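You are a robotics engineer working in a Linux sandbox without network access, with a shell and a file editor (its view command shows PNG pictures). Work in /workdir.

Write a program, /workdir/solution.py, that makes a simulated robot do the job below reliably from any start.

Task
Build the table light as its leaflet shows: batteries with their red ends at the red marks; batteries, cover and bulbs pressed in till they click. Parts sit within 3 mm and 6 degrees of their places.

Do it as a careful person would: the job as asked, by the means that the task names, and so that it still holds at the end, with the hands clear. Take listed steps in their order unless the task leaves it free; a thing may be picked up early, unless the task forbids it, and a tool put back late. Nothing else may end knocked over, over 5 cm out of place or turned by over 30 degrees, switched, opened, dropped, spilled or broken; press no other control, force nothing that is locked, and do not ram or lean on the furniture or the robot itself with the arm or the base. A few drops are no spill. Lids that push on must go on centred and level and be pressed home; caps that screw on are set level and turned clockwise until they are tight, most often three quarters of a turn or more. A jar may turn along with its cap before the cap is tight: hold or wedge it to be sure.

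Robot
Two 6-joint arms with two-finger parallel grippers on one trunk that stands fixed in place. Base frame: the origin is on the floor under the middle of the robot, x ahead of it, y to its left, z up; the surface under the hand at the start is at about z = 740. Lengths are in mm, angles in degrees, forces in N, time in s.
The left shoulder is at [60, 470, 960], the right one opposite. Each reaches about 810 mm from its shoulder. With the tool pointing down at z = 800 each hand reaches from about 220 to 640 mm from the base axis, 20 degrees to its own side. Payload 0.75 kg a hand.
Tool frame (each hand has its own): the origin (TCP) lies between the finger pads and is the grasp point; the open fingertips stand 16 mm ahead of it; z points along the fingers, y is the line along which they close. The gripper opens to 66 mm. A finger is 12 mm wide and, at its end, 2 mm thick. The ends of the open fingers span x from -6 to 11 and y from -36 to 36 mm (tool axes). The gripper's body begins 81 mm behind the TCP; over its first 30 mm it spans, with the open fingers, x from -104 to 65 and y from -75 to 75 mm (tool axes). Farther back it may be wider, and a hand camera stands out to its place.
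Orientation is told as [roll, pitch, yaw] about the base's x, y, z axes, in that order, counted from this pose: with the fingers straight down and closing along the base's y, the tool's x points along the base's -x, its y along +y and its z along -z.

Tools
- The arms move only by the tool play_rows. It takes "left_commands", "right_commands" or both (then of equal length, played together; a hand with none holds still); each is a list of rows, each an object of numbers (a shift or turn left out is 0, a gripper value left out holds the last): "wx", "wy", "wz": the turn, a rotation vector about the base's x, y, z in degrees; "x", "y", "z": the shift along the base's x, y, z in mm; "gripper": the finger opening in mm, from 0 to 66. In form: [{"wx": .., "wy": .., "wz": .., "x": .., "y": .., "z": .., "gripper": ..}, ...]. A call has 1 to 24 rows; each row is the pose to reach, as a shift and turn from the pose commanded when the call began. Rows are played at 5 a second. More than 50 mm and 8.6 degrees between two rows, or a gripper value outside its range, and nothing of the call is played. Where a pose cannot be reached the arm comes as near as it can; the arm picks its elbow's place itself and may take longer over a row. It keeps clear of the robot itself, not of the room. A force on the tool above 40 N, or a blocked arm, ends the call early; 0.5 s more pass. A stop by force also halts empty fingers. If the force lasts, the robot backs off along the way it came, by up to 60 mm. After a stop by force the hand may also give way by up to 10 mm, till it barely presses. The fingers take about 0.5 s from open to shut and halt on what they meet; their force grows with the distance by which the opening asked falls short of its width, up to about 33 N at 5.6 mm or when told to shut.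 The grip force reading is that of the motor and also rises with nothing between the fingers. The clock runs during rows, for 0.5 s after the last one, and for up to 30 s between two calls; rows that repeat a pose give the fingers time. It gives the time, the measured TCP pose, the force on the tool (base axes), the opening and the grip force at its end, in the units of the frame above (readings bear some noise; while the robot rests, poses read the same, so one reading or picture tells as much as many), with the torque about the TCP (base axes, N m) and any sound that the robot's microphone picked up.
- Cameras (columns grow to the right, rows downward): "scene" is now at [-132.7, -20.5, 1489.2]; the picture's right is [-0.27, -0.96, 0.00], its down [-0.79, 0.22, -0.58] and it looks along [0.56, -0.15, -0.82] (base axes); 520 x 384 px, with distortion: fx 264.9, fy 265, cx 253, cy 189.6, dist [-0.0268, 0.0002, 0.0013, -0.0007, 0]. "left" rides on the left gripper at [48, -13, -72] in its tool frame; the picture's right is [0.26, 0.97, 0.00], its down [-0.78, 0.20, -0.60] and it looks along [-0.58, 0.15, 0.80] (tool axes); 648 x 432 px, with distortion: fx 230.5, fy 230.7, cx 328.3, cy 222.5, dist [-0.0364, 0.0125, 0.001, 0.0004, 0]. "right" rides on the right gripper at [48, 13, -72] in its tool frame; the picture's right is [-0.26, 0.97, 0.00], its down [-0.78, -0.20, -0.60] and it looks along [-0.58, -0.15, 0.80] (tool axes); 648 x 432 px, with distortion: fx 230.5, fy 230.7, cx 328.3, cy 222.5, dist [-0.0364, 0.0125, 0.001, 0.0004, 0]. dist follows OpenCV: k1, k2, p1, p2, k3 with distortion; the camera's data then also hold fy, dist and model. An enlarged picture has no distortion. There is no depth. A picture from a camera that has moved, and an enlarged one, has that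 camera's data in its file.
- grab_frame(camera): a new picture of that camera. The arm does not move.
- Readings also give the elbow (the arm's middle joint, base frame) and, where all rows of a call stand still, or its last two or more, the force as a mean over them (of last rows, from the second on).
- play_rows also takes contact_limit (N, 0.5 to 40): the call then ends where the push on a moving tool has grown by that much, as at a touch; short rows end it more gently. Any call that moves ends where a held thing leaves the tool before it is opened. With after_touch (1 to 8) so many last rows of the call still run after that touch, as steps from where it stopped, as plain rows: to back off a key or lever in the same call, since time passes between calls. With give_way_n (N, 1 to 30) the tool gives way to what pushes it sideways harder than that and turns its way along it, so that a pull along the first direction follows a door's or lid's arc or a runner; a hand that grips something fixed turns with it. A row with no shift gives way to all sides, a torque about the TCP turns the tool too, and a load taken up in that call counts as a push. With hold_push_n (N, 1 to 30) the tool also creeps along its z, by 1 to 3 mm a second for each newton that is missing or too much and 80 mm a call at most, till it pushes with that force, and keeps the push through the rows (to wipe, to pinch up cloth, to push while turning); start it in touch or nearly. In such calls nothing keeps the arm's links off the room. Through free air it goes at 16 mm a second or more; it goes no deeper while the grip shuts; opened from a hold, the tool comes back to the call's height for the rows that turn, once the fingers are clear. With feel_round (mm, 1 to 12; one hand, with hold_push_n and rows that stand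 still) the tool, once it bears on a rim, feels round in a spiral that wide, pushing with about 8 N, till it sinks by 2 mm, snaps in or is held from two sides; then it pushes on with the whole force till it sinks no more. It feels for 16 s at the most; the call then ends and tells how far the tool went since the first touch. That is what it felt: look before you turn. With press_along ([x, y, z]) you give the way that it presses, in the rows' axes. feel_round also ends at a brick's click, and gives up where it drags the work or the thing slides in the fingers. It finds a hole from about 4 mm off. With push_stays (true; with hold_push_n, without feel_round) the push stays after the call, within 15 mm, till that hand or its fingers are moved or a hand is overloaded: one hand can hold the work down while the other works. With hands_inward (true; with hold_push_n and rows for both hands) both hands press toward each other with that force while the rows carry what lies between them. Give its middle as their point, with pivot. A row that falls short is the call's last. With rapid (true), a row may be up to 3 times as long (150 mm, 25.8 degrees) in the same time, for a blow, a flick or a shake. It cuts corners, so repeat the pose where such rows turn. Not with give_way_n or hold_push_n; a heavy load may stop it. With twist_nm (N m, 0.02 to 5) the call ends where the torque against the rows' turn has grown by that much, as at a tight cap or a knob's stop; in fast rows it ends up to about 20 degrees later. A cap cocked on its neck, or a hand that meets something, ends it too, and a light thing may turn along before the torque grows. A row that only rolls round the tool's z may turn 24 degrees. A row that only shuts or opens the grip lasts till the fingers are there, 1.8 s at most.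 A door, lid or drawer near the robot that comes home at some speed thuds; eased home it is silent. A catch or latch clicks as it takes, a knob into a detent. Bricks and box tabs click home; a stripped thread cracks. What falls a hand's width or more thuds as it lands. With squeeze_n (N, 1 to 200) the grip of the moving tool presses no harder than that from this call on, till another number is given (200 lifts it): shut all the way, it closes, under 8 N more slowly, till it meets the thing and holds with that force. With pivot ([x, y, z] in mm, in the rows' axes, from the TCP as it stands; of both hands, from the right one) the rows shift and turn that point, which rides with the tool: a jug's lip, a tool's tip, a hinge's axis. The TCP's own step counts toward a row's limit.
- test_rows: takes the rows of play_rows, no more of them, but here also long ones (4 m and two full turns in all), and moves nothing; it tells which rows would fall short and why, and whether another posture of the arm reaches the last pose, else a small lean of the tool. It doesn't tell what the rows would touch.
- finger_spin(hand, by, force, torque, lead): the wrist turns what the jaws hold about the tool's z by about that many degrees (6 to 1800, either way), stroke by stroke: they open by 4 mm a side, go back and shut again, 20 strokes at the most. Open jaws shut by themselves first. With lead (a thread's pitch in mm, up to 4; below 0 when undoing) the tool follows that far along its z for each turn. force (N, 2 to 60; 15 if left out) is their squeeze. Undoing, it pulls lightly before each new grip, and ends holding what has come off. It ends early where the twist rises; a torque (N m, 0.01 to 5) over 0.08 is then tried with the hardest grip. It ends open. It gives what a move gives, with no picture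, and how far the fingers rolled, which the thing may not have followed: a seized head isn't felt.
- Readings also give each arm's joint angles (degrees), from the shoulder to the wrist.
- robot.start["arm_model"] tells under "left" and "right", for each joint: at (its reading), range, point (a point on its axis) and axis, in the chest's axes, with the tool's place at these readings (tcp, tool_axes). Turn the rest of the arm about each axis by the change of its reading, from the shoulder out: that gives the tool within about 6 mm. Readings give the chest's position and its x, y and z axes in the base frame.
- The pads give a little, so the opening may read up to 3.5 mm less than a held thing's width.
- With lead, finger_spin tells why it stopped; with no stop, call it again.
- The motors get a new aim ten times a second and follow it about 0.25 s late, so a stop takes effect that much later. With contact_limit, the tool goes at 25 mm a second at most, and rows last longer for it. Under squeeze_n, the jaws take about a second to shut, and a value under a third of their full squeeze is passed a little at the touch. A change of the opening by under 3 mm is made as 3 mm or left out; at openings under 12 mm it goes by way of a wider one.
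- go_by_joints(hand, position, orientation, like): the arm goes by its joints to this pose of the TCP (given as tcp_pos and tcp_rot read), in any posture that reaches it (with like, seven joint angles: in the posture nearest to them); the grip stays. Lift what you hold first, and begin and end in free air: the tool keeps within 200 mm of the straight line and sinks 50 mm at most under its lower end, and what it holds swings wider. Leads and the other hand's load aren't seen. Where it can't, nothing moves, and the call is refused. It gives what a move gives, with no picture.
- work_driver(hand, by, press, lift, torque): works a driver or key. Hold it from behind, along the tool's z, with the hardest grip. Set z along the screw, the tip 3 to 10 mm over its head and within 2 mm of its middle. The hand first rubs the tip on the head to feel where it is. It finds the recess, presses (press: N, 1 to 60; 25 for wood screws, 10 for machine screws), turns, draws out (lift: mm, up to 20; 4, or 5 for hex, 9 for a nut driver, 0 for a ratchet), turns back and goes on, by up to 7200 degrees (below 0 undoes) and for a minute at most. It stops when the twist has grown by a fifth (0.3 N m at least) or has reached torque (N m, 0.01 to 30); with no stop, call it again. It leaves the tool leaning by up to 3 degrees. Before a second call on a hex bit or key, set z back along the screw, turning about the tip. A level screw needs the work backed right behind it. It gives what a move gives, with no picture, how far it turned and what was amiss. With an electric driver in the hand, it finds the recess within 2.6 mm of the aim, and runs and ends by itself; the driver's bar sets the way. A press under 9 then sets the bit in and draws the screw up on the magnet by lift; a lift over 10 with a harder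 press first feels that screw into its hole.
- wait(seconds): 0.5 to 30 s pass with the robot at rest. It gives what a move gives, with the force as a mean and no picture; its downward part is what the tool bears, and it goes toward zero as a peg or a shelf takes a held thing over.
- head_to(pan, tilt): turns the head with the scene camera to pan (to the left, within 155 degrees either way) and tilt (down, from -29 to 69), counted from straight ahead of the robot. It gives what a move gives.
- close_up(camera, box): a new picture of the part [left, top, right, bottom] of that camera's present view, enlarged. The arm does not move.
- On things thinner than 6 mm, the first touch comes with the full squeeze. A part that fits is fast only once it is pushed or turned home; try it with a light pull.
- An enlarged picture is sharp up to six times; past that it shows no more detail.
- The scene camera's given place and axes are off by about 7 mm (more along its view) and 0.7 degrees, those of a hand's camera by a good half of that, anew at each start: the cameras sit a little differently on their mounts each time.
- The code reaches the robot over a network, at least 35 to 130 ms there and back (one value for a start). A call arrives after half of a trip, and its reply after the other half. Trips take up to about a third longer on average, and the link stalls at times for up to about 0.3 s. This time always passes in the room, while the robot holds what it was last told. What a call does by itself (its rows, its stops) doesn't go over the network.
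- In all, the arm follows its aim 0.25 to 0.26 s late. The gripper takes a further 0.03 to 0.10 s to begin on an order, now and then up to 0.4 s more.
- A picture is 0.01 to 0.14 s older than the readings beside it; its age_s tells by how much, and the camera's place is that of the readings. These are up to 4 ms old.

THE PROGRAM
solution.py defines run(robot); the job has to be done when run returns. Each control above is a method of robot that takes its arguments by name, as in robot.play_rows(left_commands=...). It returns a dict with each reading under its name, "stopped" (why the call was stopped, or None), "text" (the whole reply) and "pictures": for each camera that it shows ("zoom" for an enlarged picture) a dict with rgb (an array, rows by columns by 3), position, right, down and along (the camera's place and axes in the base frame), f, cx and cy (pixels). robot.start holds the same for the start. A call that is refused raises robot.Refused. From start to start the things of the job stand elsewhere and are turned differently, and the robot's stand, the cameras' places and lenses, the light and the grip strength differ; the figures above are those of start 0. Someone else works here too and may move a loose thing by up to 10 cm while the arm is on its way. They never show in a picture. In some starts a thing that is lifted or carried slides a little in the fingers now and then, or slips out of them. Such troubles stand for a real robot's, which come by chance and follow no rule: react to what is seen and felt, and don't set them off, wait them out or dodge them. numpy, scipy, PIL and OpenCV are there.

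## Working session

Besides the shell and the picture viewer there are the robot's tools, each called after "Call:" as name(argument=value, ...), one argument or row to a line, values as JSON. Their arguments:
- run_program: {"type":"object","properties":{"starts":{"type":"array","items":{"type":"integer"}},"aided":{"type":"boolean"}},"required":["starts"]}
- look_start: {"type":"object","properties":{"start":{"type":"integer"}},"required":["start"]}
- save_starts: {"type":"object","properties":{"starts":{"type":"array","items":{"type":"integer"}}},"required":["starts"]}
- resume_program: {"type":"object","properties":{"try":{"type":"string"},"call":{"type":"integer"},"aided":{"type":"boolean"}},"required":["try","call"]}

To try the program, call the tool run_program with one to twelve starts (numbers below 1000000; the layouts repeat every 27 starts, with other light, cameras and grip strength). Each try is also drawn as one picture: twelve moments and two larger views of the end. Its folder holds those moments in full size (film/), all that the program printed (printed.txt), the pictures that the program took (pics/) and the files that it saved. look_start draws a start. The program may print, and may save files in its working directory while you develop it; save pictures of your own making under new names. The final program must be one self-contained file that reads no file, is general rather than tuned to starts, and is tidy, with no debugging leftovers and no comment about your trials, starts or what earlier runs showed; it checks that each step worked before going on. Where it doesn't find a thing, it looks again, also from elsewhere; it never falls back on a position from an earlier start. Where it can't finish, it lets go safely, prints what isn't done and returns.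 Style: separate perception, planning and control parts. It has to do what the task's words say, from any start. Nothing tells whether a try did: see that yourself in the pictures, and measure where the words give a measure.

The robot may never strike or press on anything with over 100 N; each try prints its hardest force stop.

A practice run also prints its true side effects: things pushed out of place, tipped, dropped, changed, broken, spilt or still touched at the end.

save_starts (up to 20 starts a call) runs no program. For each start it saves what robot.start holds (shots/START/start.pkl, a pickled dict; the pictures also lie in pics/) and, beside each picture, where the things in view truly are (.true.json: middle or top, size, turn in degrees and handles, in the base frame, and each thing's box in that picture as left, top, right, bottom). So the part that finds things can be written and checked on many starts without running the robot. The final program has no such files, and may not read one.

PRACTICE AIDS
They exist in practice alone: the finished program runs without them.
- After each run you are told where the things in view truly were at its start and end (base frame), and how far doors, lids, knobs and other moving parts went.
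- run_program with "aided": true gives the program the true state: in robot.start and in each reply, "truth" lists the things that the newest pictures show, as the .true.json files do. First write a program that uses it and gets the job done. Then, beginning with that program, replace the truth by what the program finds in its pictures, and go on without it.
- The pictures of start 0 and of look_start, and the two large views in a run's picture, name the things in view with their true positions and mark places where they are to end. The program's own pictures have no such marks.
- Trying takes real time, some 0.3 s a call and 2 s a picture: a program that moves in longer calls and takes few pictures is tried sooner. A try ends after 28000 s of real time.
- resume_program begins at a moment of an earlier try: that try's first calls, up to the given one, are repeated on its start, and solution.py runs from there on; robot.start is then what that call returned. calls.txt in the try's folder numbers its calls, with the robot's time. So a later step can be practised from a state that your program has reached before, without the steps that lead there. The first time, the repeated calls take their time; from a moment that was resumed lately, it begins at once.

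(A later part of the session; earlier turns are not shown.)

```bash
cd /workdir; cat src/i_gauge.py src/i_world.py src/n_scout.py exp/dog.py
```

```text
# ======================================================================================
# Perception, part 6: measuring a known thing from close by
# ======================================================================================

GRIP_PLAY = spread(2.5, 0.5, 2.5, 3, 9, 2)  # how a part may sit between the pads, in the tool's axes


def likeness_of(part, view, bench):
    """How well a part's colours show in the view where it is believed to be; 1 is usual."""
    if part.name not in KINDS:
        return 1.0
    kind = KINDS[part.name]
    stencil = next(stencil for stencil in kind.stencils if stencil.shape is part.shape)
    painting = Painting(view, *bench.swatches(), (bench.tray, bench.base, bench.leaflet))
    for other in bench.parts:
        if other is not part and view.depth(other.centre) < view.depth(part.centre):
            painting.blank(other)
    return stencil.likeness([painting], part.T[None, :3, 3], part.T[None, :3, 2])[0] / kind.usual


def gauge_loose(part, view, bench):
    """Sets a loose part's pose by a close view, and tells whether it is there."""
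    others = bench.sight_blockers(but=part)
    fit = track(part, [view], others, spread(4, 4, 2, 6, 6, 6))
    part.T = fit.T
    if part.name in KINDS:
        fit = refit(part, [view], others, spread(2, 2, 1.5, 5, 5, 5))
        part.T = fit.T
    likeness = likeness_of(part, view, bench)
    note('loose', view, [part], others, share=fit.share, n=fit.count, like=likeness)  #D
    return fit.count > 15 and fit.share > 0.45 and likeness * fit.share > 0.3


def gauge_held(part, view, tool, others, play=GRIP_PLAY):
    """The fit of a part that is believed to sit between the pads of the tool."""
    pads = apply(tool, (PAD_X, 0, 10))
    J = lever(pads, part.centre) @ block_diag(tool[:3, :3], tool[:3, :3])
    doubt, best = J @ play @ J.T, None
    for swing in (0, -14, 14, -30, 30):
        start = twist_pose(np.r_[0, 0, 0, swing * tool[:3, 1]], pads) @ part.T
        for reach in (3.0, 7.0):
            fit = align(part, [view], others, doubt, reach, start)
            best = fit if best is None or fit.share > best.share + 0.03 else best
            if best.share > 0.78:
                return best
    return best


def gauge_guide(guide, view, others):
    """The fit of the thing that a part is to go on or into."""
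    sway = 1.5 if guide.name == "stem" else 0.6
    fit = track(guide, [view], others, spread(4, 4, 2.5, sway, sway, 2))
    return align(guide, [view], others, spread(5, 5, 3, sway, sway, 2), 1.5, fit.T)


def like(shape, T, near):
    """Of the poses in which a part looks as it does at T, the one closest to near."""
    if isinstance(shape, Turned):
        return pose(rot(turn_between(near[:3, 2], T[:3, 2])) @ near[:3, :3], T[:3, 3])
    return T if T[:3, 0] @ near[:3, 0] > 0 else T @ pose(about(2, 180.0))


# ======================================================================================
# The bench as it is known
# ======================================================================================

class Seat:
    """A part's place on the base. Coming down, the part meets its guide at entry mm above it and
    may meet other things from clear mm on; it sits on the base, or on the part in another seat."""

    def __init__(self, name, shape, T, entry, clear=None, clicks=False, on=None):
        self.name, self.shape, self.T, self.clicks, self.on = name, shape, T, clicks, on
        self.entry, self.clear, self.part = entry, clear or entry, None


def building_steps(colours, lengths):
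    """The leaflet's steps in their order, each a list of seats."""
    batteries = [Seat("battery", BATTERY, on_axis(bay - (BATTERY_WITH_NUB / 2, 0, 0), (1, 0, 0)), 9.0, clicks=True)
                 for bay in BAYS]
    cover = Seat("cover", COVER, pose(p=(0, HOLDER_Y, BOARD_TOP)), 12.0, clear=17.0, clicks=True)
    stems = [Seat("stem", STEMS[length], pose(p=hole - PEG * UP), PEG) for hole, length in zip(HOLES, lengths)]
    tops = [shifted(stem.T, stem.shape.length * UP) for stem in stems]
    bulbs = [Seat("bulb", BULB, shifted(top, -PIN * UP), PIN, clicks=True, on=stem)
             for top, stem in zip(tops, stems)]
    shades = [Seat(colour + " shade", SHADES[colour], shifted(top, -DISH_BELOW_TOP * UP), 7.0,
                   clear=DISH_BELOW_TOP + BULB.length - PIN, on=stem)
              for colour, top, stem in zip(colours, tops, stems)]
    return [batteries, [cover], stems, bulbs, shades]


class Bench:
    """What is known to be where."""

    def __init__(self, base, tray, mat, leaflet):
        self.base, self.tray, self.mat, self.leaflet = base, tray, mat, leaflet
        self.parts, self.clutter, self.seats = [], [], []

    @property
    def loose(self):
        return [part for part in self.parts if all(seat.part is not part for seat in self.seats)]

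    def move_base(self, T):
        motion = flat_pose(*flat_place(T)) @ inv(self.base.T)
        for thing in [self.base] + [seat.part for seat in self.seats if seat.part]:
            thing.T = motion @ thing.T

    def seat(self, part, seat):
        seat.part = part
        if seat.name == "cover":
            self.base.shape = COVERED_BASE
            self.parts = self.loose

    def settle(self, part, eye=None):
        """Sets a part that is seen just over or under what it rests on onto that. Where it was seen
        from an eye, half of the gap is blamed on the range; gives the rest."""
        corners = apply(part.T, part.corners)
        over = (corners[:, 2] - self.floor(corners)).min()
        over = over / 2 if abs(over) < 5 else 0.0
        sight = UP if eye is None else unit(eye - part.centre)
        part.T = shifted(part.T, -over * (UP + sight / max(sight[2], 0.6)))
        return over

    def missing(self):
        """How many parts of each kind are needed and not known."""
        names = [seat.name for seat in self.seats if seat.part is None]
        loose = [part.name for part in self.loose]
        return {name: names.count(name) - loose.count(name) for name in names
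                if names.count(name) > loose.count(name)}

    def holds(self, point):
        """Whether a part could have got to that point."""
        return self.mat.centre[1] - 260 < point[1] < self.tray.centre[1] + 320 and on_bench(point)

    def sight_blockers(self, but=None):
        return [thing for thing in (self.base, self.tray, *self.parts) if thing is not but]

    def obstacles(self, but=None):
        return [TABLE, TRUNK, self.mat, self.leaflet, *self.clutter, *self.sight_blockers(but)]

    def floor(self, points):
        """The height of the table, or of the mat, rack or base on it, at each point."""
        height = np.zeros(points.shape[:-1])
        for thing in (self.mat, self.tray, self.base):
            local = apply(inv(thing.T), points)[..., :2]
            for xs, ys, zs in thing.shape.bounds:
                over = np.all((local > (xs[0], ys[0])) & (local < (xs[1], ys[1])), axis=-1)
                height = np.maximum(height, over * zs[1])
        return TABLE_Z + height

    def swatches(self):
        """Points all over the bench, and the colours that they have when they are bare."""
        lo, hi = self.mat.centre - 170, self.tray.centre + 170
        points = np.array([(x, y, 0.0) for x in np.arange(lo[0], hi[0], 12) for y in np.arange(lo[1], hi[1], 12)])
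        points[:, 2] = self.floor(points)
        known = {0: PAINTS["wood"][0], MAT_TOP: PAINTS["mat"][0], BOARD_TOP: PAINTS["walnut"][0]}
        colours = np.array([known.get(z - TABLE_Z, (1.05, 0.87, 0.62)) for z in points[:, 2]])
        return points, colours


# ======================================================================================
# Control, part 2: looking round the bench
# ======================================================================================

ROOF = block("roof", (150, 760), (-700, 700), (700, 882))
# Where a hand looks at its side of the bench: (x from the middle of the mat, distance, lean).
SIDE_STOPS = [(0, 330, 20), (110, 290, 30), (-130, 290, 30), (0, 300, 35)]
BASE_STOPS = [(260, 45), (230, 55)]
HEAD_POSES = [(0, 52), (-7, 47), (7, 57)]


class Crew:
    """Both arms and the cameras. One arm works at a time, while the other is parked."""

    def __init__(self, robot):
        self.calibration = Calibration()
        self.eyes = Eyes(robot, self.calibration)
        self.arms = [Arm(robot, hand, self.calibration) for hand in SIDE]

    def travel(self, arm, goal, things, opening=None):
        self.park(things, but=arm)
        way, room = route(arm, goal, things, max(arm.width, opening or 0), arm.load)
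        note('travel', goal=goal.round(), room=room, n=len(way)) if room < 3 else None  #D
        arm.follow(way, opening, speed=90 if arm.load is None else 44, rest=1)
        note('~travel', hand=arm.hand, q=arm.q, goal=goal, lag=arm.aim - arm.q, slack=arm.slack)  #D

    def park(self, things, but=None):
        for arm in self.arms:
            if arm is not but and np.abs(arm.q - PARKED).max() > 10:
                arm.follow(route(arm, PARKED, things, arm.width, arm.load)[0], speed=90)


class Scout:
    """Finds out what is where."""

    def __init__(self, crew):
        self.crew, self.calibration, self.eyes = crew, crew.calibration, crew.eyes
        self.bench, self.marks, self.views = None, [], []
        self.fingers_seen = dict.fromkeys(SIDE, 0.6)

    def survey(self):
        """Maps the bench, calibrates the arms on it and reads the leaflet; gives the leaflet's steps."""
        for arm in self.crew.arms:
            arm.reset_to(PARKED)
        steps = None
        for pan, tilt in HEAD_POSES:
            self.eyes.aim_head(pan, tilt)
            if self.bench is None:
                self._map_bench()
            if self.bench is not None:
                steps = self._read_leaflet()
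            if steps:
                break
        else:
            raise Trouble("the base, the mats or the leaflet cannot be made out")
        self.bench.seats = [seat for step in steps for seat in step]
        self._tour(self.crew.arms, calibrating=True)
        self.marks.remove(self.bench.base)
        self._search()
        return steps

    def _map_bench(self):
        view = self.eyes.overview()
        found = [find_base(view, BASE)]
        if found[0][0] is None:
            return
        y, aside = found[0][0].T[1, 3], np.arange(190, 350, 60)
        found += [find_mat(view, "tray", TRAY, y + aside), find_mat(view, "mat", MAT, y - aside)]
        wide = self.eyes.from_head([(x, y, z) for x, z in ((590, TABLE_Z), (900, 1020)) for y in (-420, 400)])
        leaflet = find_leaflet(wide)[0]
        note('wide', wide, [leaflet] if leaflet else [])  #D
        if leaflet is None or any(thing is None for thing, _ in found):
            return
        for thing, fit in found:
            self.calibration.add_landmark(thing.name, thing.T)
            self.calibration.sight(view, thing.name, fit)
        self.calibration.solve()
        self.marks, self.views = [thing for thing, _ in found], [view]
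        self.bench = Bench(*self.marks, leaflet)
        self.leaflet_seen = (wide, inv(wide.T) @ leaflet.T)

    def _read_leaflet(self):
        wide, seen = self.leaflet_seen
        leaflet = self.bench.leaflet
        leaflet.T = self.calibration.camera(wide.source) @ seen
        view = self.eyes.from_head(apply(leaflet.T, [(0, y, z) for y in (-215, 215) for z in (-5, 300)]))
        leaflet.T = track(leaflet, [view], (), spread(4, 4, 4, 0.5, 0.5, 1)).T
        self.leaflet_seen = (view, inv(view.T) @ leaflet.T)
        reading = read_leaflet(view, leaflet)
        note('leaflet', view, [leaflet], reading=reading)  #D
        return reading and building_steps(*reading)

    def _side_of(self, arm):
        """The mat on an arm's side, and spots all over the ground where parts of that side may be."""
        mat, ys = (self.bench.tray, (-240, 201)) if arm.hand == "left" else (self.bench.mat, (-160, 201))
        return mat, apply(mat.T, [(x, y, 10) for x in range(-200, 201, 40) for y in range(*ys, 40)])

    def _cover(self, views, spots):
        """How well the views show each spot; each steep view adds 1."""
        return sum((view.shows(spots) * np.clip((unit(view.eye - spots)[:, 2] - 0.6) / 0.3, 0, 1)
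                    for view in views if view.source[0] != "scene"), np.zeros(len(spots)))

    def _tour(self, arms, calibrating=False):
        for arm in arms:
            mat = self._side_of(arm)[0]
            for k, (x, distance, lean) in enumerate(SIDE_STOPS):
                self.look_at(arm, apply(mat.T, (x, 0, 15)), distance, lean, mat, calibrating)
                if calibrating and self.fingers_seen[arm.hand] < 0.92:
                    self._sight_fingers(arm)
                if calibrating and k % 2 == 0:
                    self.look_at(arm, self.bench.base.centre, *BASE_STOPS[k // 2], self.bench.base, True)

    def _sight_fingers(self, arm):
        ends = [(x, y, z) for x in (-15, 18) for y in (-52, 52) for z in (-14, 20)]
        view = self.eyes.from_hand(arm, apply(arm.tool, ends))
        fit = find_fingers(view, arm.said_mount)
        note('fingers', view, share=fit.share, n=fit.count, off=twist_between(np.eye(4), fit.T))  #D
        if fit.share > self.fingers_seen[arm.hand]:
            self.fingers_seen[arm.hand] = fit.share
            self.calibration.sight_fingers(arm.hand, arm.said_mount, fit)

    def look_at(self, arm, target, distance, lean, mark=None, calibrating=False):
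        """Takes a view of the target from above; None if the arm finds no place for that."""
        bench, calibration = self.bench, self.calibration
        things = [ROOF, TRUNK, Thing("leaflet", LEAFLET, bench.leaflet.T, berth=25.0)]
        q = np.vstack([viewpoints(arm, target, distance * k, -UP, lean) for k in (1, 1.25)])
        q = q[arm_gaps(arm, q, FULL_OPENING, things).min(axis=1) > 0] if len(q) else q
        if not len(q):
            return None
        spots = apply(mark.T, mark.corners) if mark is bench.base else self._side_of(arm)[1]
        spots = spots if mark else target + 50 * directions(20) * [1, 1, 0.3]
        eyes = (arm.tool_at(q) @ arm.mount)[:, None, :3, 3]
        cover = in_sight(arm, q, spots, FULL_OPENING) * np.clip((unit(eyes - spots)[..., 2] - 0.6) / 0.3, 0, 1)
        score = (3 if mark is bench.base else 20) * (cover * 0.3 ** self._cover(self.views, spots)).mean(axis=1)
        score -= np.abs(q - arm.q).max(axis=1) / 100
        if calibrating:
            score += [calibration.gain((arm.hand, each, forward(arm.hand, each) @ arm.said_mount), target, mark.name)
                      for each in q]
        self.crew.travel(arm, q[score.argmax()], things, FULL_OPENING)
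        view = self.eyes.from_hand(arm, np.vstack([target, spots[in_sight(arm, arm.q[None], spots, FULL_OPENING)[0]]]), 0.55)
        sighted = [self._sight(view, thing) for thing in sorted(self.marks, key=lambda thing: thing is not mark)]
        note('tour', view, self.marks, hand=arm.hand, q=arm.q.round(), ok=sighted)  #D
        if any(sighted) or not calibrating:
            self.views.append(view)
        return view

    def _sight(self, view, mark):
        """Betters the calibration by a landmark, if the view shows enough of it."""
        calibration = self.calibration
        if len(visible_edges(view, mark.shape, mark.T)) < 50 or view.scale(mark.centre) < 0.7:
            return False
        doubt = 2 * calibration.doubt(view.source, mark.centre, mark.name)
        fit = align(mark, [view], (), doubt + spread(3, 3, 3, 1, 1, 1), 2, track(mark, [view], (), doubt).T)
        if fit.share < 0.6 or fit.count < 50:
            return False
        calibration.sight(view, mark.name, fit)
        calibration.solve()
        for thing in self.marks:
            thing.T = calibration.landmark(thing.name)
        for each in (view, *self.views):
            each.T = calibration.camera(each.source)
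        leaflet_view, seen = self.leaflet_seen
        self.bench.leaflet.T = calibration.camera(leaflet_view.source) @ seen
        return True

    def _search(self, rounds=3):
        """Finds the loose parts in the views, and looks again where some are missing or doubtful."""
        bench, checked = self.bench, []
        for more in range(rounds, -1, -1):
            bench.parts = [part for part in bench.parts if part not in bench.loose or part.credit > SURE]
            search = Search(bench, self.views)
            if "cover" in bench.missing():
                search.find_cover()
            if not bench.clutter and self.views[0].source[0] == "scene":
                search.find_clutter()
            for name in sorted(set(bench.missing()) & set(KINDS), key=lambda name: -KINDS[name].stencils[0].shape.radius):
                search.find(KINDS[name], bench.missing()[name])
            for part in bench.loose:
                bench.settle(part)
            doubtful = [part.centre for part in bench.loose if part.credit <= SURE
                        and all(np.linalg.norm(part.centre - point) > 25 for point in checked)]
            note('search', missing=bench.missing(), doubtful=[(p.name, p.centre.round(), round(p.credit, 2)) for p in bench.loose if p.credit <= SURE])  #D
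            if not more or not (doubtful or bench.missing()):
                break
            for point in doubtful[:3]:
                checked.append(point)
                self._look_closer(point)
            for arm in self._arms_for(bench.missing()):
                spots = self._side_of(arm)[1]
                for _ in range(2):
                    nearby = np.linalg.norm(spots[:, None] - spots, axis=2) < 70
                    self._look_closer(spots[(nearby @ 0.2 ** self._cover(self.views, spots)).argmax()])

    def _arms_for(self, names):
        hands = {"right" if name == "cover" or "shade" in name else "left" for name in names}
        return [arm for arm in self.crew.arms if arm.hand in hands]

    def _look_closer(self, point):
        for arm in sorted(self.crew.arms, key=lambda arm: np.linalg.norm(SHOULDER[arm.hand] - point)):
            if self.look_at(arm, point, 230, 45) is not None:
                return

    def seek(self, lost):
        """Seeks a part that is not where it was: round there first, then all over the bench."""
        self.bench.parts, self.views = [part for part in self.bench.parts if part is not lost], []
        self._look_closer(lost.centre)
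        if self.views:
            self._search(rounds=0)
        if lost.name in self.bench.missing() or any(part.credit <= SURE for part in self.bench.loose):
            self.take_stock()

    def take_stock(self):
        """Forgets the loose parts, and finds them and the base afresh."""
        bench = self.bench
        self.crew.park(bench.obstacles())
        self.eyes.aim_head(*HEAD_POSES[0])
        self.views = [self.eyes.overview()]
        bench.parts = [part for part in bench.parts if part not in bench.loose]
        self.find_base(self.views[0])
        self._tour(self._arms_for(bench.missing()))
        self._search()

    def find_base(self, overview=None):
        """Finds the base again, near where it was or else anywhere on the bench."""
        bench, base = self.bench, self.bench.base
        riders = [part for part in bench.parts if part not in bench.loose]
        for pan, tilt in HEAD_POSES:
            if overview is None:
                self.crew.park(bench.obstacles())
                self.eyes.aim_head(pan, tilt)
                overview = self.eyes.overview()
            fit = track(base, [overview], riders, spread(6, 6, 1, 0.3, 0.3, 4))
            if fit.share < 0.7:
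                fit = max(fit, find_base(overview, base.shape)[1] or fit, key=lambda fit: fit.share)
            note('base', overview, [Thing('base', base.shape, fit.T)], share=fit.share, place=flat_place(fit.T))  #D
            if fit.share > 0.5:
                return bench.move_base(flat_pose(*overview.at_height(overview.project(fit.T[:3, 3]), TABLE_Z)[:2],
                                                 flat_place(fit.T)[2]))
            overview = None
        raise Trouble("the base cannot be found")


import os,pickle,io,time as _time
_N=dict(n=0,calls=0,t=0.)
np.set_printoptions(precision=2,suppress=True,linewidth=250)
def _fmt(v):
    if isinstance(v,np.ndarray): return '['+' '.join(f'{x:.1f}'.replace('.0','') if abs(x)>20 else f'{x:.1f}' for x in v.ravel())+']'
    return f'{v:.2f}' if isinstance(v,(float,np.floating)) else str(v)
def _pack(o):
    f=io.BytesIO(); names={id(v):k for k,v in globals().items() if isinstance(v,(type,Thing,Blocks,Turned)) and getattr(v,'__module__',__name__)==Thing.__module__}
    names.update({id(v):f'STEMS[{k}]' for k,v in STEMS.items()}); names.update({id(v):f'SHADES["{k}"]' for k,v in SHADES.items()})
    class P(pickle.Pickler):
        def persistent_id(s,x):
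            if isinstance(x,_Rec): return '_N["robot"]'
            return names.get(id(x))
        def reducer_override(s,x):
            if type(x) is View: return View,(x.rgb,x.f,x.centre,x.T,x.blinds,x.source)
            return NotImplemented
    P(f).dump(o); return f.getvalue()
def _unpack(fn):
    class U(pickle.Unpickler):
        def persistent_load(s,k): return eval(k,globals())
    return U(open(fn,'rb')).load()
def note(tag,view=None,things=(),others=(),**d):
    _N['n']+=1; n=_N['n']
    if tag[0]=='~':
        with open('dbg/data.pkl','ab') as f: pickle.dump((n,tag,d),f)
        return
    with open('log.txt','a') as f: print(f"{n} c{_N['calls']} {_N['t']:.0f}s {tag} "+' '.join(f'{k}={_fmt(v)}' for k,v in d.items() if not isinstance(v,str) or v),file=f)
    if view is not None: open(f'dbg/{n:04d}_{tag}.pkl','wb').write(_pack(dict(view=view,things=list(things),others=list(others),d=d)))
def checkpoint(b): open(f"dbg/state_{_N['calls']}.pkl",'wb').write(_pack(b))
class _Rec:
    def __init__(s,r): s._r=r; s.start=r.start; s.Refused=r.Refused
    def __getattr__(s,k):
        f=getattr(s._r,k)
        def g(**a):
            r=f(**a); _N['calls']+=1; _N['t']=r.get('time',_N['t'])
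            if k!='close_up':
                with open('dbg/calls.pkl','ab') as h: pickle.dump((_N['calls'],k,a,{x:y for x,y in r.items() if x not in('pictures','truth')}),h)
            if r.get('stopped'): note('STOP',why=r['stopped'],text=r['text'])
            return r
        return g
_run=run
def run(robot):
    import signal,threading,sys; os.makedirs('dbg',exist_ok=True)
    def boom(*a): raise TimeoutError('watchdog')
    try: signal.signal(signal.SIGALRM,boom); signal.alarm(LIMIT)
    except Exception as e: print('no alarm',e)
    def die(): print('watchdog kill'); sys.stdout.flush(); os._exit(3)
    t=threading.Timer(LIMIT+30,die); t.daemon=True; t.start(); _N['robot']=robot=_Rec(robot)
    try:
        if RESUME:
            b=_unpack(RESUME); _N['calls']=int(RESUME.split('_')[-1][:-4]); resume(b)
        else: _run(robot)
    finally: t.cancel(); signal.alarm(0)
def resume(b):
    if not any(s.part for s in b.scout.bench.seats): b.place_base()
    b.build(); b.crew.park(b.scout.bench.obstacles())
```

```bash
cd /workdir; cat src/j_room.py src/k_plan.py
```

```text
# ======================================================================================
# Planning, part 1: the room, and ways through it
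# ======================================================================================

FAR = 40.0
HAND_PAD = 6.0
WRIST_RADIUS = 36.0
TRANSIT_ROOM = 18.0


def block(name, xs, ys, zs, T=np.eye(4), berth=0.0, care=1.0):
    return Thing(name, Blocks([], plain=[(xs, ys, zs)]), T, berth, care)


TABLE = block("table", (-200, 1200), (-1200, 1200), (TABLE_Z - 100, TABLE_Z), berth=-1.5, care=0.3)
TRUNK = block("trunk", (-300, 181), (-620, 620), (700, 858), berth=1.0, care=0.3)


def arm_points(arm, postures, opening, load=None):
    """Points over the hand, its wrist and a load (given in the tool frame) for each posture,
    and how far each point is to stay from things."""
    elbow, wrist, _, T = links(arm.hand, postures + arm.offsets)
    skin = gripper_skin(opening)
    pads = np.r_[np.zeros(2 * len(FINGER_SKIN)), np.full(len(HAND_SKIN), HAND_PAD)]
    if load is not None:
        skin, pads = np.vstack([skin, load]), np.r_[pads, np.zeros(len(load))]
    forearm = wrist[:, None] + np.linspace(0, 0.6, 6)[:, None] * (elbow - wrist)[:, None]
    return np.concatenate([apply(T, skin), forearm], axis=1), np.r_[pads, np.full(6, WRIST_RADIUS)]


def gaps(points, pads, things):
    """For each set of points and each thing, the room between them beyond the thing's berth."""
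    room = np.full((len(points), len(things)), FAR)
    lo, hi = points.min(axis=1) - WRIST_RADIUS, points.max(axis=1) + WRIST_RADIUS
    for k, thing in enumerate(things):
        corners = apply(thing.T, thing.corners)
        near_lo, near_hi = corners.min(axis=0) - FAR - thing.berth, corners.max(axis=0) + FAR + thing.berth
        sets = np.flatnonzero(np.all((hi > near_lo) & (lo < near_hi), axis=1))
        if len(sets):
            part = points[sets]
            i, j = np.nonzero(np.all((part > near_lo) & (part < near_hi), axis=2))
            np.minimum.at(room[:, k], sets[i], thing.distance(part[i, j]) - pads[j] - thing.berth)
    return room


def arm_gaps(arm, postures, opening, things, load=None):
    """The gaps of the hand in each posture. The robot keeps clear of its trunk by its own
    readings, so that gap is also taken as the robot reckons it."""
    room = gaps(*arm_points(arm, postures, opening, load), things)
    if TRUNK in things:
        said = apply(forward(arm.hand, postures), gripper_skin(opening)[..., ::3, :])
        k = things.index(TRUNK)
        room[:, k] = np.minimum(room[:, k], gaps(said, np.full(said.shape[1], 3.0), [TRUNK])[:, 0])
    return room


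def crowding(room, things):
    """What it costs to come so near to the things; without bound where one would be touched."""
    care = np.array([thing.care for thing in things])
    cost = (care * np.exp(-np.maximum(room, 0) / 5.0)).sum(axis=1)
    return np.where(room.min(axis=1) < 0, np.inf, cost)


def in_steps(hand, postures, mm, degrees):
    """The path through the postures, straight in the joints, cut into steps no longer than given."""
    path = [np.asarray(postures[0], float)]
    for a, b in zip(postures, postures[1:]):
        fine = np.linspace(a, b, 41)
        T = forward(hand, fine)
        shift = np.linalg.norm(np.diff(T[:, :3, 3], axis=0), axis=1) / mm
        trace = np.einsum("nij,nij->n", T[1:, :3, :3], T[:-1, :3, :3])
        turn = np.degrees(np.arccos(np.clip((trace - 1) / 2, -1, 1))) / degrees
        swing = np.abs(b - a).max() / 40 / (1.5 * degrees)
        done = np.r_[0, np.cumsum(np.maximum(np.maximum(shift, turn), swing) + 1e-9)]
        marks = np.linspace(0, done[-1], int(np.ceil(done[-1])) + 1)[1:]
        path += [a + (b - a) * share for share in np.interp(marks, done, np.linspace(0, 1, 41))]


def raised(arm, q, height):
    """The posture with the tool so much higher, drawn in if the arm is too short for that."""
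    T = arm.tool_at(q)
    inward = unit((SHOULDER[arm.hand] - T[:3, 3]) * [1, 1, 0])
    for share in (0.0, 0.25, 0.5, -0.3):
        higher = arm.posture_for(shifted(T, height * (UP + share * inward)))
        if joint_room(higher) > -3 and np.abs(higher - q).max() < 20 + 0.25 * height:
            return higher
    return q - [0, height / 9, 0, 0, 0, 0]


def route(arm, goal, things, opening, load=None):
    """Postures that lead from the arm's to the goal, and the least room along them."""
    def room_along(postures):
        path = in_steps(arm.hand, postures, 12, 4)
        return arm_gaps(arm, path, opening, things, load).min(axis=1), path

    start, best = arm.q, (-np.inf, None)
    ends = arm_gaps(arm, np.array([start, goal]), opening, things, load).min(axis=1)
    lifts = [(0, 0), (0, 50), (50, 0), (50, 50), (50, 110), (110, 50), (110, 110), (180, 180)]
    ways = [[start, raised(arm, start, a), raised(arm, goal, b), goal] for a, b in lifts]
    ways.append([start, raised(arm, start, 130), READY, raised(arm, goal, 130), goal])
    for way in ways:
        way = [q for i, q in enumerate(way) if i == 0 or np.abs(q - way[i - 1]).max() > 0.05]
        if len(way) < 2:
            return [goal], ends.min()
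        room, path = room_along(way)
        gone = np.r_[0, np.cumsum(np.linalg.norm(np.diff(forward(arm.hand, path)[:, :3, 3], axis=0), axis=1))]
        wanted = np.minimum(ends[0] + 0.12 * gone, ends[1] + 0.12 * (gone[-1] - gone)) - 2
        spare = (room - np.minimum(wanted, TRANSIT_ROOM)).min()
        if spare > best[0]:
            best = (spare, way[1:], room.min())
        if spare >= 0:
            break
    return best[1:]


def viewpoints(arm, target, distance, direction, lean):
    """Postures from which the hand's camera sees the target from about that direction."""
    sight = unit([-0.2, -0.05 * SIDE[arm.hand], 1.0])
    swing = np.cross(-UP, unit(direction))
    toward = rot(unit(swing) * angle_between(-UP, direction))
    R = np.array([toward @ rot(tilt * about(2, around)[0]) @ about(2, roll) @ TOOL_DOWN
                  for tilt in np.linspace(0, lean, 3) for around in range(0, 360, 45 if tilt else 360)
                  for roll in range(0, 360, 24)])
    q = arm.posture_for(pose(R, target - R @ (arm.mount[:3, 3] + distance * sight)))
    return q[joint_room(q) > 6]


def in_sight(arm, postures, points, opening):
    """For each posture, which of the points the hand's camera sees past its fingers."""
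    local = apply(inv(arm.tool_at(postures) @ arm.mount), points)
    slopes = local[..., :2] / np.maximum(local[..., 2:], 1.0)
    seen = (np.abs(slopes[..., 0]) < 0.95) & (slopes[..., 1] > -0.93) & (slopes[..., 1] < 0.4)
    for blind in finger_blinds(arm.mount, opening):
        seen[seen] = ~blind.hides(local[seen], np.zeros(3), 0.0)
    return seen


# ======================================================================================
# Planning, part 2: how to hold a part, and with which arm to move it
# ======================================================================================

HOVER = 45.0
RELEASE_GAP = 3.0
PICK_GAPS = {6.0: 0.0, 3.0: 0.4, 1.5: 1.4}  # room beside each pad, and what it costs
RELAY_COST = 2.5
FULL_SQUEEZE = 200.0


class Grip:
    """A way to hold a part: the tool's pose T in its frame, and the width between the pads."""

    def __init__(self, T, width, squeeze, cost):
        self.T, self.width, self.squeeze, self.cost = T, width, squeeze, cost


def grips_across(width, spot, depth, squeeze, costs):
    """Grips along the part's y, one for each tilt; at a tilt above 0 the camera is low. The pads
    meet the spot depth mm ahead of the TCP, a thin part that lies with their lower corner."""
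    grips = []
    for tilt, cost in costs.items():
        R = about(1, -tilt) @ TOOL_DOWN
        corner = 2.6 * np.sign(tilt) * np.cos(np.radians(tilt)) * (abs(tilt) > 35 and width < 20)
        grips.append(Grip(pose(R, spot - R @ (PAD_X - corner, 0, depth)), width, squeeze, cost))
    return grips


def grips_endwise(length, depth, squeeze, cost):
    turns = [np.array([[0, 0, 1], [side, 0, 0], [0, side, 0]]) for side in (-1, 1)]
    return [Grip(pose(R, length / 2 * UP - R @ (PAD_X, 0, depth)), length, squeeze, cost) for R in turns]


def either_way(costs, extra=0.0):
    return {side * tilt: cost + extra * (side < 0) for tilt, cost in costs.items() for side in (1, -1)}


def grips_for(thing):
    if thing.name == "stem":
        dish = thing.shape.length - 16.5
        return (grips_across(39.0, dish * UP, 8.0, FULL_SQUEEZE, {
                    5: 0.4, 15: 0.1, 25: 0, 35: 0.1, 43: 0.3, 50: 0.4, 57: 0.5, 65: 0.8, 75: 1.1, 90: 1.2,
                    -15: 1.0, -55: 1.2, -65: 1.2, -75: 1.3, -90: 1.3})
                + grips_across(14.8, (PEG + dish) / 2 * UP, 10.0, FULL_SQUEEZE,
                               either_way({75: 1.3, 90: 1.2, 105: 1.2, 120: 1.3, 135: 1.5})))
    if thing.name == "bulb":
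        return (grips_across(14.6, 24 * UP, 11.2, FULL_SQUEEZE, {
                    10: 0, 30: 0, 45: 0.2, 55: 0, 62: 0.05, 70: 0.2, 80: 0.5, 90: 0.9, -45: 0.7, -60: 0.6,
                    -70: 0.7, -80: 0.9, -90: 0.9, **either_way({105: 1, 120: 1, 135: 1.2})})
                + grips_endwise(BULB.length, 12.5, 12, 1.0))
    if thing.name == "battery":
        return (grips_across(14.0, 24.5 * UP, 11.2, FULL_SQUEEZE,
                             either_way({90 + lean: (lean / 45) ** 2 for lean in range(-50, 51, 10)}))
                + grips_endwise(BATTERY_WITH_NUB, 12.0, 20, 0.5))
    if thing.name == "cover":
        return grips_across(29.0, 13 * UP, 9.0, FULL_SQUEEZE, {tilt: (tilt / 45) ** 2 for tilt in range(-45, 46, 9)})
    if thing.name == "base":
        return [grip for x in (0, -49, 49) for grip in grips_across(
            21.9, np.array([x, HOLDER_Y, 37]), 13.0, FULL_SQUEEZE,
            {tilt: (tilt / 60) ** 2 + abs(x) / 40 for tilt in range(-50, 51, 10)})]
    return grips_across(37.5, 28 * UP, 9.0, 12, {
        0: 0.1, 10: 0, 20: 0, 30: 0.15, 40: 0.4, 50: 0.7, 65: 1.2, 80: 1.6, -12: 0.4, -25: 0.7, -40: 1.0})


def spins(shape, step):
    """The turns about its z that leave a part looking the same."""
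    return pose(about(2, np.arange(0, 360, step if isinstance(shape, Turned) else 180)))


def levelled(shape, T):
    """The pose of a part that looks as it does at T, with its y level if it is round."""
    if not isinstance(shape, Turned):
        return T
    return on_axis(T[:3, 3], T[:3, 2]) @ pose(about(2, np.degrees(np.arctan2(T[1, 2], T[0, 2]))))


def lying(shape):
    """The pose in which a round part lies on the plane z = 0, its middle over the origin."""
    z, r = np.array([spot for profile, _ in shape.pieces for spot in profile], float).T
    rise = np.radians(np.arange(0, 25, 0.25))[:, None]
    heights = (r * np.cos(rise) - (z - shape.length / 2) * np.sin(rise)).max(axis=1)
    axis = np.array([np.cos(rise[heights.argmin(), 0]), 0, np.sin(rise[heights.argmin(), 0])])
    return on_axis(heights.min() * UP - shape.length / 2 * axis, axis)


def strain(q):
    """What it costs to work in a posture: near its limits an arm is hard to set finely."""
    room = np.minimum(q - JOINT_LOW, JOINT_HIGH - q)
    cost = np.exp(-np.maximum(room, 0) / 7).sum(axis=-1) + 0.25 * (q[..., 3] / 90) ** 2
    return np.where(room.min(axis=-1) > 2, cost, np.inf)


def way_in(T):
    """The way up from tool poses that keeps a part midway between the fingers."""
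    across = T[..., :3, 1]
    return unit(UP - across * across[..., 2:])


def pose_costs(arm, tools, openings, things=None, hover=HOVER, leeway=0.0):
    """What it costs to come down to each tool pose from hover mm above. The room counts only
    where things are given, and is taken as larger by the leeway."""
    costs = np.full(tools.shape[:-2], np.inf)
    level = (np.abs(tools[..., 2, 1]) < 0.55) & (tools[..., 2, 2] < 0.05)
    tools, openings = tools[level], np.broadcast_to(openings, level.shape)[level]
    low, high = (arm.posture_for(shifted(tools, height * way_in(tools))) for height in (0, hover))
    cost = 2 * tools[:, 2, 1] ** 2 + (strain(low) + strain(high)) / 2
    cost[np.abs(high - low).max(axis=1) > 14 + hover / 4] = np.inf
    for share in (0, 0.25, 0.55, 1) if things else ():
        left = np.flatnonzero(np.isfinite(cost))
        if len(left):
            room = arm_gaps(arm, low[left] + share * (high - low)[left], openings[left], things)
            cost[left] += crowding(room + leeway, things) / (1 + 6 * share)
    costs[level] = cost
    return costs


class Reach:
    """For each grip of a part at the pose T: an arm's best tool pose there, the opening, and the
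    cost. Gaps tell what each room beside the pads costs."""

    def __init__(self, arm, shape, T, grips, gaps, things, hover=HOVER, leeway=0.0):
        tools = levelled(shape, T) @ spins(shape, 10) @ np.array([grip.T for grip in grips])[:, None]
        self.costs, self.openings = np.full(len(grips), np.inf), np.zeros(len(grips))
        self.tools = tools[:, 0].copy()
        for gap, extra in gaps.items():
            openings = np.minimum(np.array([grip.width for grip in grips]) + 2 * gap, FULL_OPENING)
            asked = np.flatnonzero(self.costs > extra + 0.4)
            costs = pose_costs(arm, tools[asked], openings[asked, None], things, hover, leeway) + extra
            for i, cost in zip(asked, costs):
                if cost.min() < self.costs[i]:
                    self.costs[i], self.tools[i], self.openings[i] = cost.min(), tools[i, cost.argmin()], openings[i]


class Spot:
    """Where to put a part: a pose, the thing whose sight guides it there, if any, and the heights
    as for a seat."""

    def __init__(self, T, guide=None, entry=0.0, clear=0.0, seat=None):
        self.guide, self.entry, self.clear, self.seat = guide, entry, clear, seat
        self.local, self.hover = inv(guide.T) @ T if guide else T, clear + 28.0

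    @property
    def T(self):
        return self.guide.T @ self.local if self.guide else self.local


class Move:
    """A part's way to a spot: the arm, its grip, and the tool's pose and opening at the pick.
    Onward tells what each grip in each arm would cost from there on."""

    def __init__(self, cost, arm, part, grip, tool, opening, spot, onward):
        self.cost, self.arm, self.part, self.spot, self.onward = cost, arm, part, spot, onward
        self.grip, self.tool, self.opening = grip, tool, opening


class Planner:
    """Chooses arms, grips and spots."""

    def __init__(self, arms, bench):
        self.arms, self.bench = list(arms), bench

    def spot_of(self, seat):
        guide = seat.on.part if seat.on else self.bench.base
        return Spot(self.bench.base.T @ seat.T, guide, seat.entry, seat.clear, seat)

    def picks(self, arm, part, leeway=0.0):
        return Reach(arm, part.shape, part.T, grips_for(part), PICK_GAPS, self.bench.obstacles(but=part),
                     leeway=leeway)

    def puts(self, arm, part, spot, grips=None, leeway=0.0):
        return Reach(arm, part.shape, spot.T, grips or grips_for(part), {RELEASE_GAP: 0.0},
                     self.bench.obstacles(but=part), spot.hover, leeway)

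    def _move(self, part, picks, onward, spot):
        """The cheapest move, from each arm's picks and what each grip in each arm costs further on."""
        grips = grips_for(part)
        costs = np.array([pick.costs for pick in picks]) + onward + [grip.cost for grip in grips]
        a, g = np.unravel_index(costs.argmin(), costs.shape)
        return Move(costs[a, g], self.arms[a], part, grips[g], picks[a].tools[g], picks[a].openings[g], spot,
                    onward)

    def revised(self, move):
        """The move, suited to where its part is now seen; it keeps its grip if it can."""
        for leeway in (0.0, 2.5):
            picks = [self.picks(arm, move.part, leeway) for arm in self.arms]
            for pick in picks:
                pick.costs += 0.02 * np.minimum([np.linalg.norm(twist_between(move.tool, T)) for T in pick.tools], 50)
            better = self._move(move.part, picks, move.onward, move.spot)
            if np.isfinite(better.cost):
                return better
        return None

    def look_posture(self, move):
        """A posture near the pick from which the part shows well."""
        arm, part, things = move.arm, move.part, self.bench.obstacles()
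        hover = shifted(move.tool, HOVER * way_in(move.tool))
        tools = np.array([hover] + [shifted(move.tool @ pose(p=(-x, 0, -z)), up * UP)
                                    for x in (-12, 8, 28) for z in (25, 45, 70) for up in (10, 35)])
        q = arm.posture_for(tools)
        room = arm_gaps(arm, q, FULL_OPENING, things).min(axis=1)
        others = self.bench.sight_blockers(but=part)
        shown = np.array([len(visible_edges(arm.view_from(T), part.shape, part.T, others)) for T in tools])
        score = shown / max(shown.max(), 1) - np.linalg.norm(tools[:, :3, 3] - hover[:3, 3], axis=1) / 250
        score -= np.maximum(8 - room, 0) / 5 + np.maximum(3 - joint_room(q), 0)
        return q[score.argmax()]

    def next_move(self, seats, leeway=0.0):
        """The next move toward filling the seats, low ones first; None if there is none. The
        parts are shared out so that all seats together cost least."""
        parts = [part for part in self.bench.loose if any(part.shape is seat.shape for seat in seats)]
        picks = {part: [self.picks(arm, part, leeway) for arm in self.arms] for part in parts}
        moves, ends = {}, {}
        for seat in seats:
            spot = self.spot_of(seat)
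            for part in (part for part in parts if part.shape is seat.shape):
                if seat not in ends:
                    ends[seat] = np.array([self.puts(arm, part, spot, leeway=leeway).costs for arm in self.arms])
                moves[part, seat] = self._move(part, picks[part], ends[seat], spot)
        costs = np.array([[min(moves[part, seat].cost, 9) if (part, seat) in moves else 99 for seat in seats]
                          for part in parts]).reshape(len(parts), len(seats))
        pairs = [(parts[i], seats[k]) for i, k in zip(*linear_sum_assignment(costs)) if costs[i, k] < 99]
        pairs.sort(key=lambda pair: min(moves[pair].cost, 9) + apply(pair[1].T, pair[0].corners)[:, 2].max() / 6)
        for part, seat in pairs:
            options = [moves[part, seat]]
            if options[0].cost > 1.5 * RELAY_COST:
                options.append(self.relay(part, picks[part], ends[seat]))
            best = min(options, key=lambda move: move.cost)
            if np.isfinite(best.cost):
                return best
        return None

    def resting_spots(self, part):
        """Free places where the part can wait: holes of the racks, and level ground."""
        bench, spots = self.bench, []
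        others = [thing for thing in bench.obstacles(but=part) if thing not in (TABLE, bench.mat, bench.tray)]
        holes, depth = {"stem": (RACK_HOLES, PEG), "bulb": (SMALL_RACK_HOLES, PIN)}.get(part.name, ([], 0))
        for hole in holes:
            hole = apply(bench.tray.T, hole)
            if all(other.distance(hole + [[0, 0, 5], [0, 0, 45]]).min() > 22 for other in others):
                spots.append(Spot(pose(p=hole - depth * UP), bench.tray, depth, depth))
        upright = part.name == "cover" or "shade" in part.name
        front = bench.tray.centre[0] - 165
        places = np.array([(x, y, yaw) for x in np.arange(front + 25, front + 330, 30)
                           for y in np.arange(bench.mat.centre[1] - 90, bench.tray.centre[1] + 160, 30)
                           for yaw in range(0, 1 if "shade" in part.name else 180 if upright else 360, 45)])
        at_rest = np.eye(4) if upright else lying(part.shape)
        corners = apply(at_rest, part.corners)
        lo, hi = corners.min(axis=0) - 12, corners.max(axis=0) + 12
        ground = np.array([(x, y, 0.0) for x in np.linspace(lo[0], hi[0], 8) for y in np.linspace(lo[1], hi[1], 4)])
        points = apply(flat_pose(*places.T), ground)
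        floor = bench.floor(points)
        points[..., 2] = floor + 8
        free = (np.ptp(floor, axis=1) == 0) & (floor[:, 0] <= TABLE_Z + MAT_TOP) & (points[..., 0].min(axis=1) > front)
        free &= gaps(points, np.zeros(len(ground)), others).min(axis=1) > 8
        return spots + [Spot(T) for T in flat_pose(*places[free].T, floor[free, 0]) @ at_rest]

    def relay(self, part, picks, ends):
        """The first move of the cheapest way over one or two resting spots, given what each grip in
        each arm costs at the end. A spot's room is reckoned only once the way leads over it."""
        grips, rests = grips_for(part), self.resting_spots(part)
        own = np.array([grip.cost for grip in grips])
        first = np.array([pick.costs for pick in picks]) + own
        if not (rests and np.isfinite(first).any() and np.isfinite(ends).any()):
            return self._move(part, picks, np.inf, None)
        holds = spins(part.shape, 30) @ np.array([grip.T for grip in grips])[:, None]
        there = np.array([[pose_costs(arm, rest.T @ holds, 0.0).min(axis=1) for arm in self.arms] for rest in rests])
        there, known = there + 0.5, np.zeros(len(rests), bool)
        for attempt in range(60):
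            doubt = np.where(known, 0.0, attempt / 30)
            last = (there + own + ends).min(axis=(1, 2)) + RELAY_COST + doubt
            hops = there + last[:, None, None]
            onward = (there + own + np.minimum(ends, hops.min(axis=0))).reshape(len(rests), -1)
            totals = (there + first).min(axis=(1, 2)) + onward.min(axis=1) + doubt
            i = totals.argmin()
            a, g = np.unravel_index(onward[i].argmin(), ends.shape)
            way = [i] if ends[a, g] <= hops[:, a, g].min() else [i, hops[:, a, g].argmin()]
            if not np.isfinite(totals[i]) or known[way].all():
                return self._move(part, picks, there[i] + onward[i].min() + RELAY_COST, rests[i])
            for k in (k for k in way if not known[k]):
                there[k], known[k] = [self.puts(arm, part, rests[k]).costs for arm in self.arms], True
        return self._move(part, picks, np.inf, None)

    def clearing_move(self, part):
        """A move that takes the part well away from where it is, or None."""
        picks = [self.picks(arm, part) for arm in self.arms]
        rests = [rest for rest in self.resting_spots(part) if np.linalg.norm(rest.T[:2, 3] - part.centre[:2]) > 110]
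        rests.sort(key=lambda rest: (rest.guide is None, np.linalg.norm(rest.T[:2, 3] - part.centre[:2])))
        moves = [self._move(part, picks, [self.puts(arm, part, rest).costs for arm in self.arms], rest)
                 for rest in rests[:5] + rests[5:200:13]]
        return min((move for move in moves if np.isfinite(move.cost)), key=lambda move: move.cost, default=None)

    def in_the_way(self, parts):
        """The loose parts that stand near these, the nearest first."""
        near = {other: min(np.linalg.norm((other.centre - part.centre)[:2]) - other.middle[2] for part in parts)
                for other in self.bench.loose if other not in parts}
        return sorted((other for other in near if near[other] < 70), key=near.get)

    def base_cost(self, places, seats):
        """How hard the seats would be to fill with the base at each of the places."""
        total = np.zeros(len(places))
        for seat in seats:
            grips = [grip for grip in grips_for(seat) if grip.cost < (0.4 if seat.name == "stem" else 0.9)
                     and grip.width < 45 and (seat.name != "bulb" or grip.T[2, 2] > -0.6)]
            local = levelled(seat.shape, seat.T) @ spins(seat.shape, 30) @ np.array([grip.T for grip in grips])[:, None]
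            own = np.repeat([grip.cost for grip in grips], local.shape[1])
            local = local.reshape(-1, 4, 4)
            level = (np.abs(local[:, 2, 1]) < 0.1) & (local[:, 2, 2] < 0)
            tools, costs = places[:, None] @ local[level], [np.full(len(places), 8.0)]
            for arm in self.arms:
                cost = strain(arm.posture_for(shifted(tools, 20 * UP))) + own[level]
                cost[apply(tools, HAND_CORNERS)[..., 0].min(axis=-1) < 190] = np.inf
                nearer = "right" if seat.name == "cover" or "shade" in seat.name else "left"
                costs.append(np.sort(cost, axis=1)[:, :2].clip(0, 5).mean(axis=1) + RELAY_COST * (arm.hand != nearer))
            total += np.min(costs, axis=0)
        return total

    def base_fits(self, places, margin):
        """Whether the base, at each of the places, stays so far from the other things."""
        bench = self.bench
        rim = np.vstack([outline_edges((-125, 125), (-55, 55), z, ANY, 8)[:, :3] for z in (5, 28)])
        things = [bench.tray, bench.mat, bench.leaflet, *bench.loose]
        points = apply(places, rim)
        return ((gaps(points, np.zeros(len(rim)), things).min(axis=1) > margin)
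                & (points[..., 0].min(axis=1) > max(bench.tray.centre[0] - 190, 215)))

    def best_drag(self, least_gain):
        """The arm, its grip and the base's poses for a drag that eases the job, or None."""
        bench, grips = self.bench, grips_for(self.bench.base)
        seats = [seat for seat in bench.seats if seat.part is None]
        here = flat_place(bench.base.T)
        middle = (bench.tray.centre[1] + bench.mat.centre[1]) / 2
        places = np.array([(x, y, here[2] + turn) for x in np.arange(330, max(here[0], 450) + 1, 24)
                           for y in middle + np.arange(-100, 101, 20) for turn in range(-90, 91, 15)])
        places = places[self.base_fits(flat_pose(*places.T), 9)]
        effort = np.linalg.norm((places - here) / (200, 200, 45), axis=1)
        costs = self.base_cost(flat_pose(*places.T), seats) + effort
        limit = self.base_cost(bench.base.T[None], seats)[0] - least_gain
        flipped = pose(about(2, 180.0), (2 * PAD_X, 0, 0))
        grips += [Grip(grip.T @ flipped, grip.width, grip.squeeze, grip.cost) for grip in grips]
        holds = np.array([grip.T for grip in grips])
        things = bench.obstacles(but=bench.base)
        snug = next((gap for gap in (4, 0) if self.base_fits(bench.base.T[None], gap)[0]), -3)
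        for i in np.argsort(costs)[:150]:
            if costs[i] > limit:
                break
            for turn_from in (0.0, 0.5):
                share = np.linspace(0, 1, 13)[:, None]
                share = np.c_[share, share, np.clip((share - turn_from) / (1 - turn_from), 0, 1)]
                path = flat_pose(*(here + share * (places[i] - here)).T)
                if not self.base_fits(path[1:], snug).all():
                    continue
                for arm in self.arms:
                    tools = path[None, ::3] @ holds[:, None]
                    cost = pose_costs(arm, tools, grips[0].width + 10, things)
                    smooth = np.abs(np.diff(arm.posture_for(tools), axis=1)).max(axis=(1, 2)) < 45
                    cost = np.where(smooth, cost.max(axis=1), np.inf) + [grip.cost for grip in grips]
                    if np.isfinite(cost.min()):
                        return arm, grips[cost.argmin()], path
        return None
```

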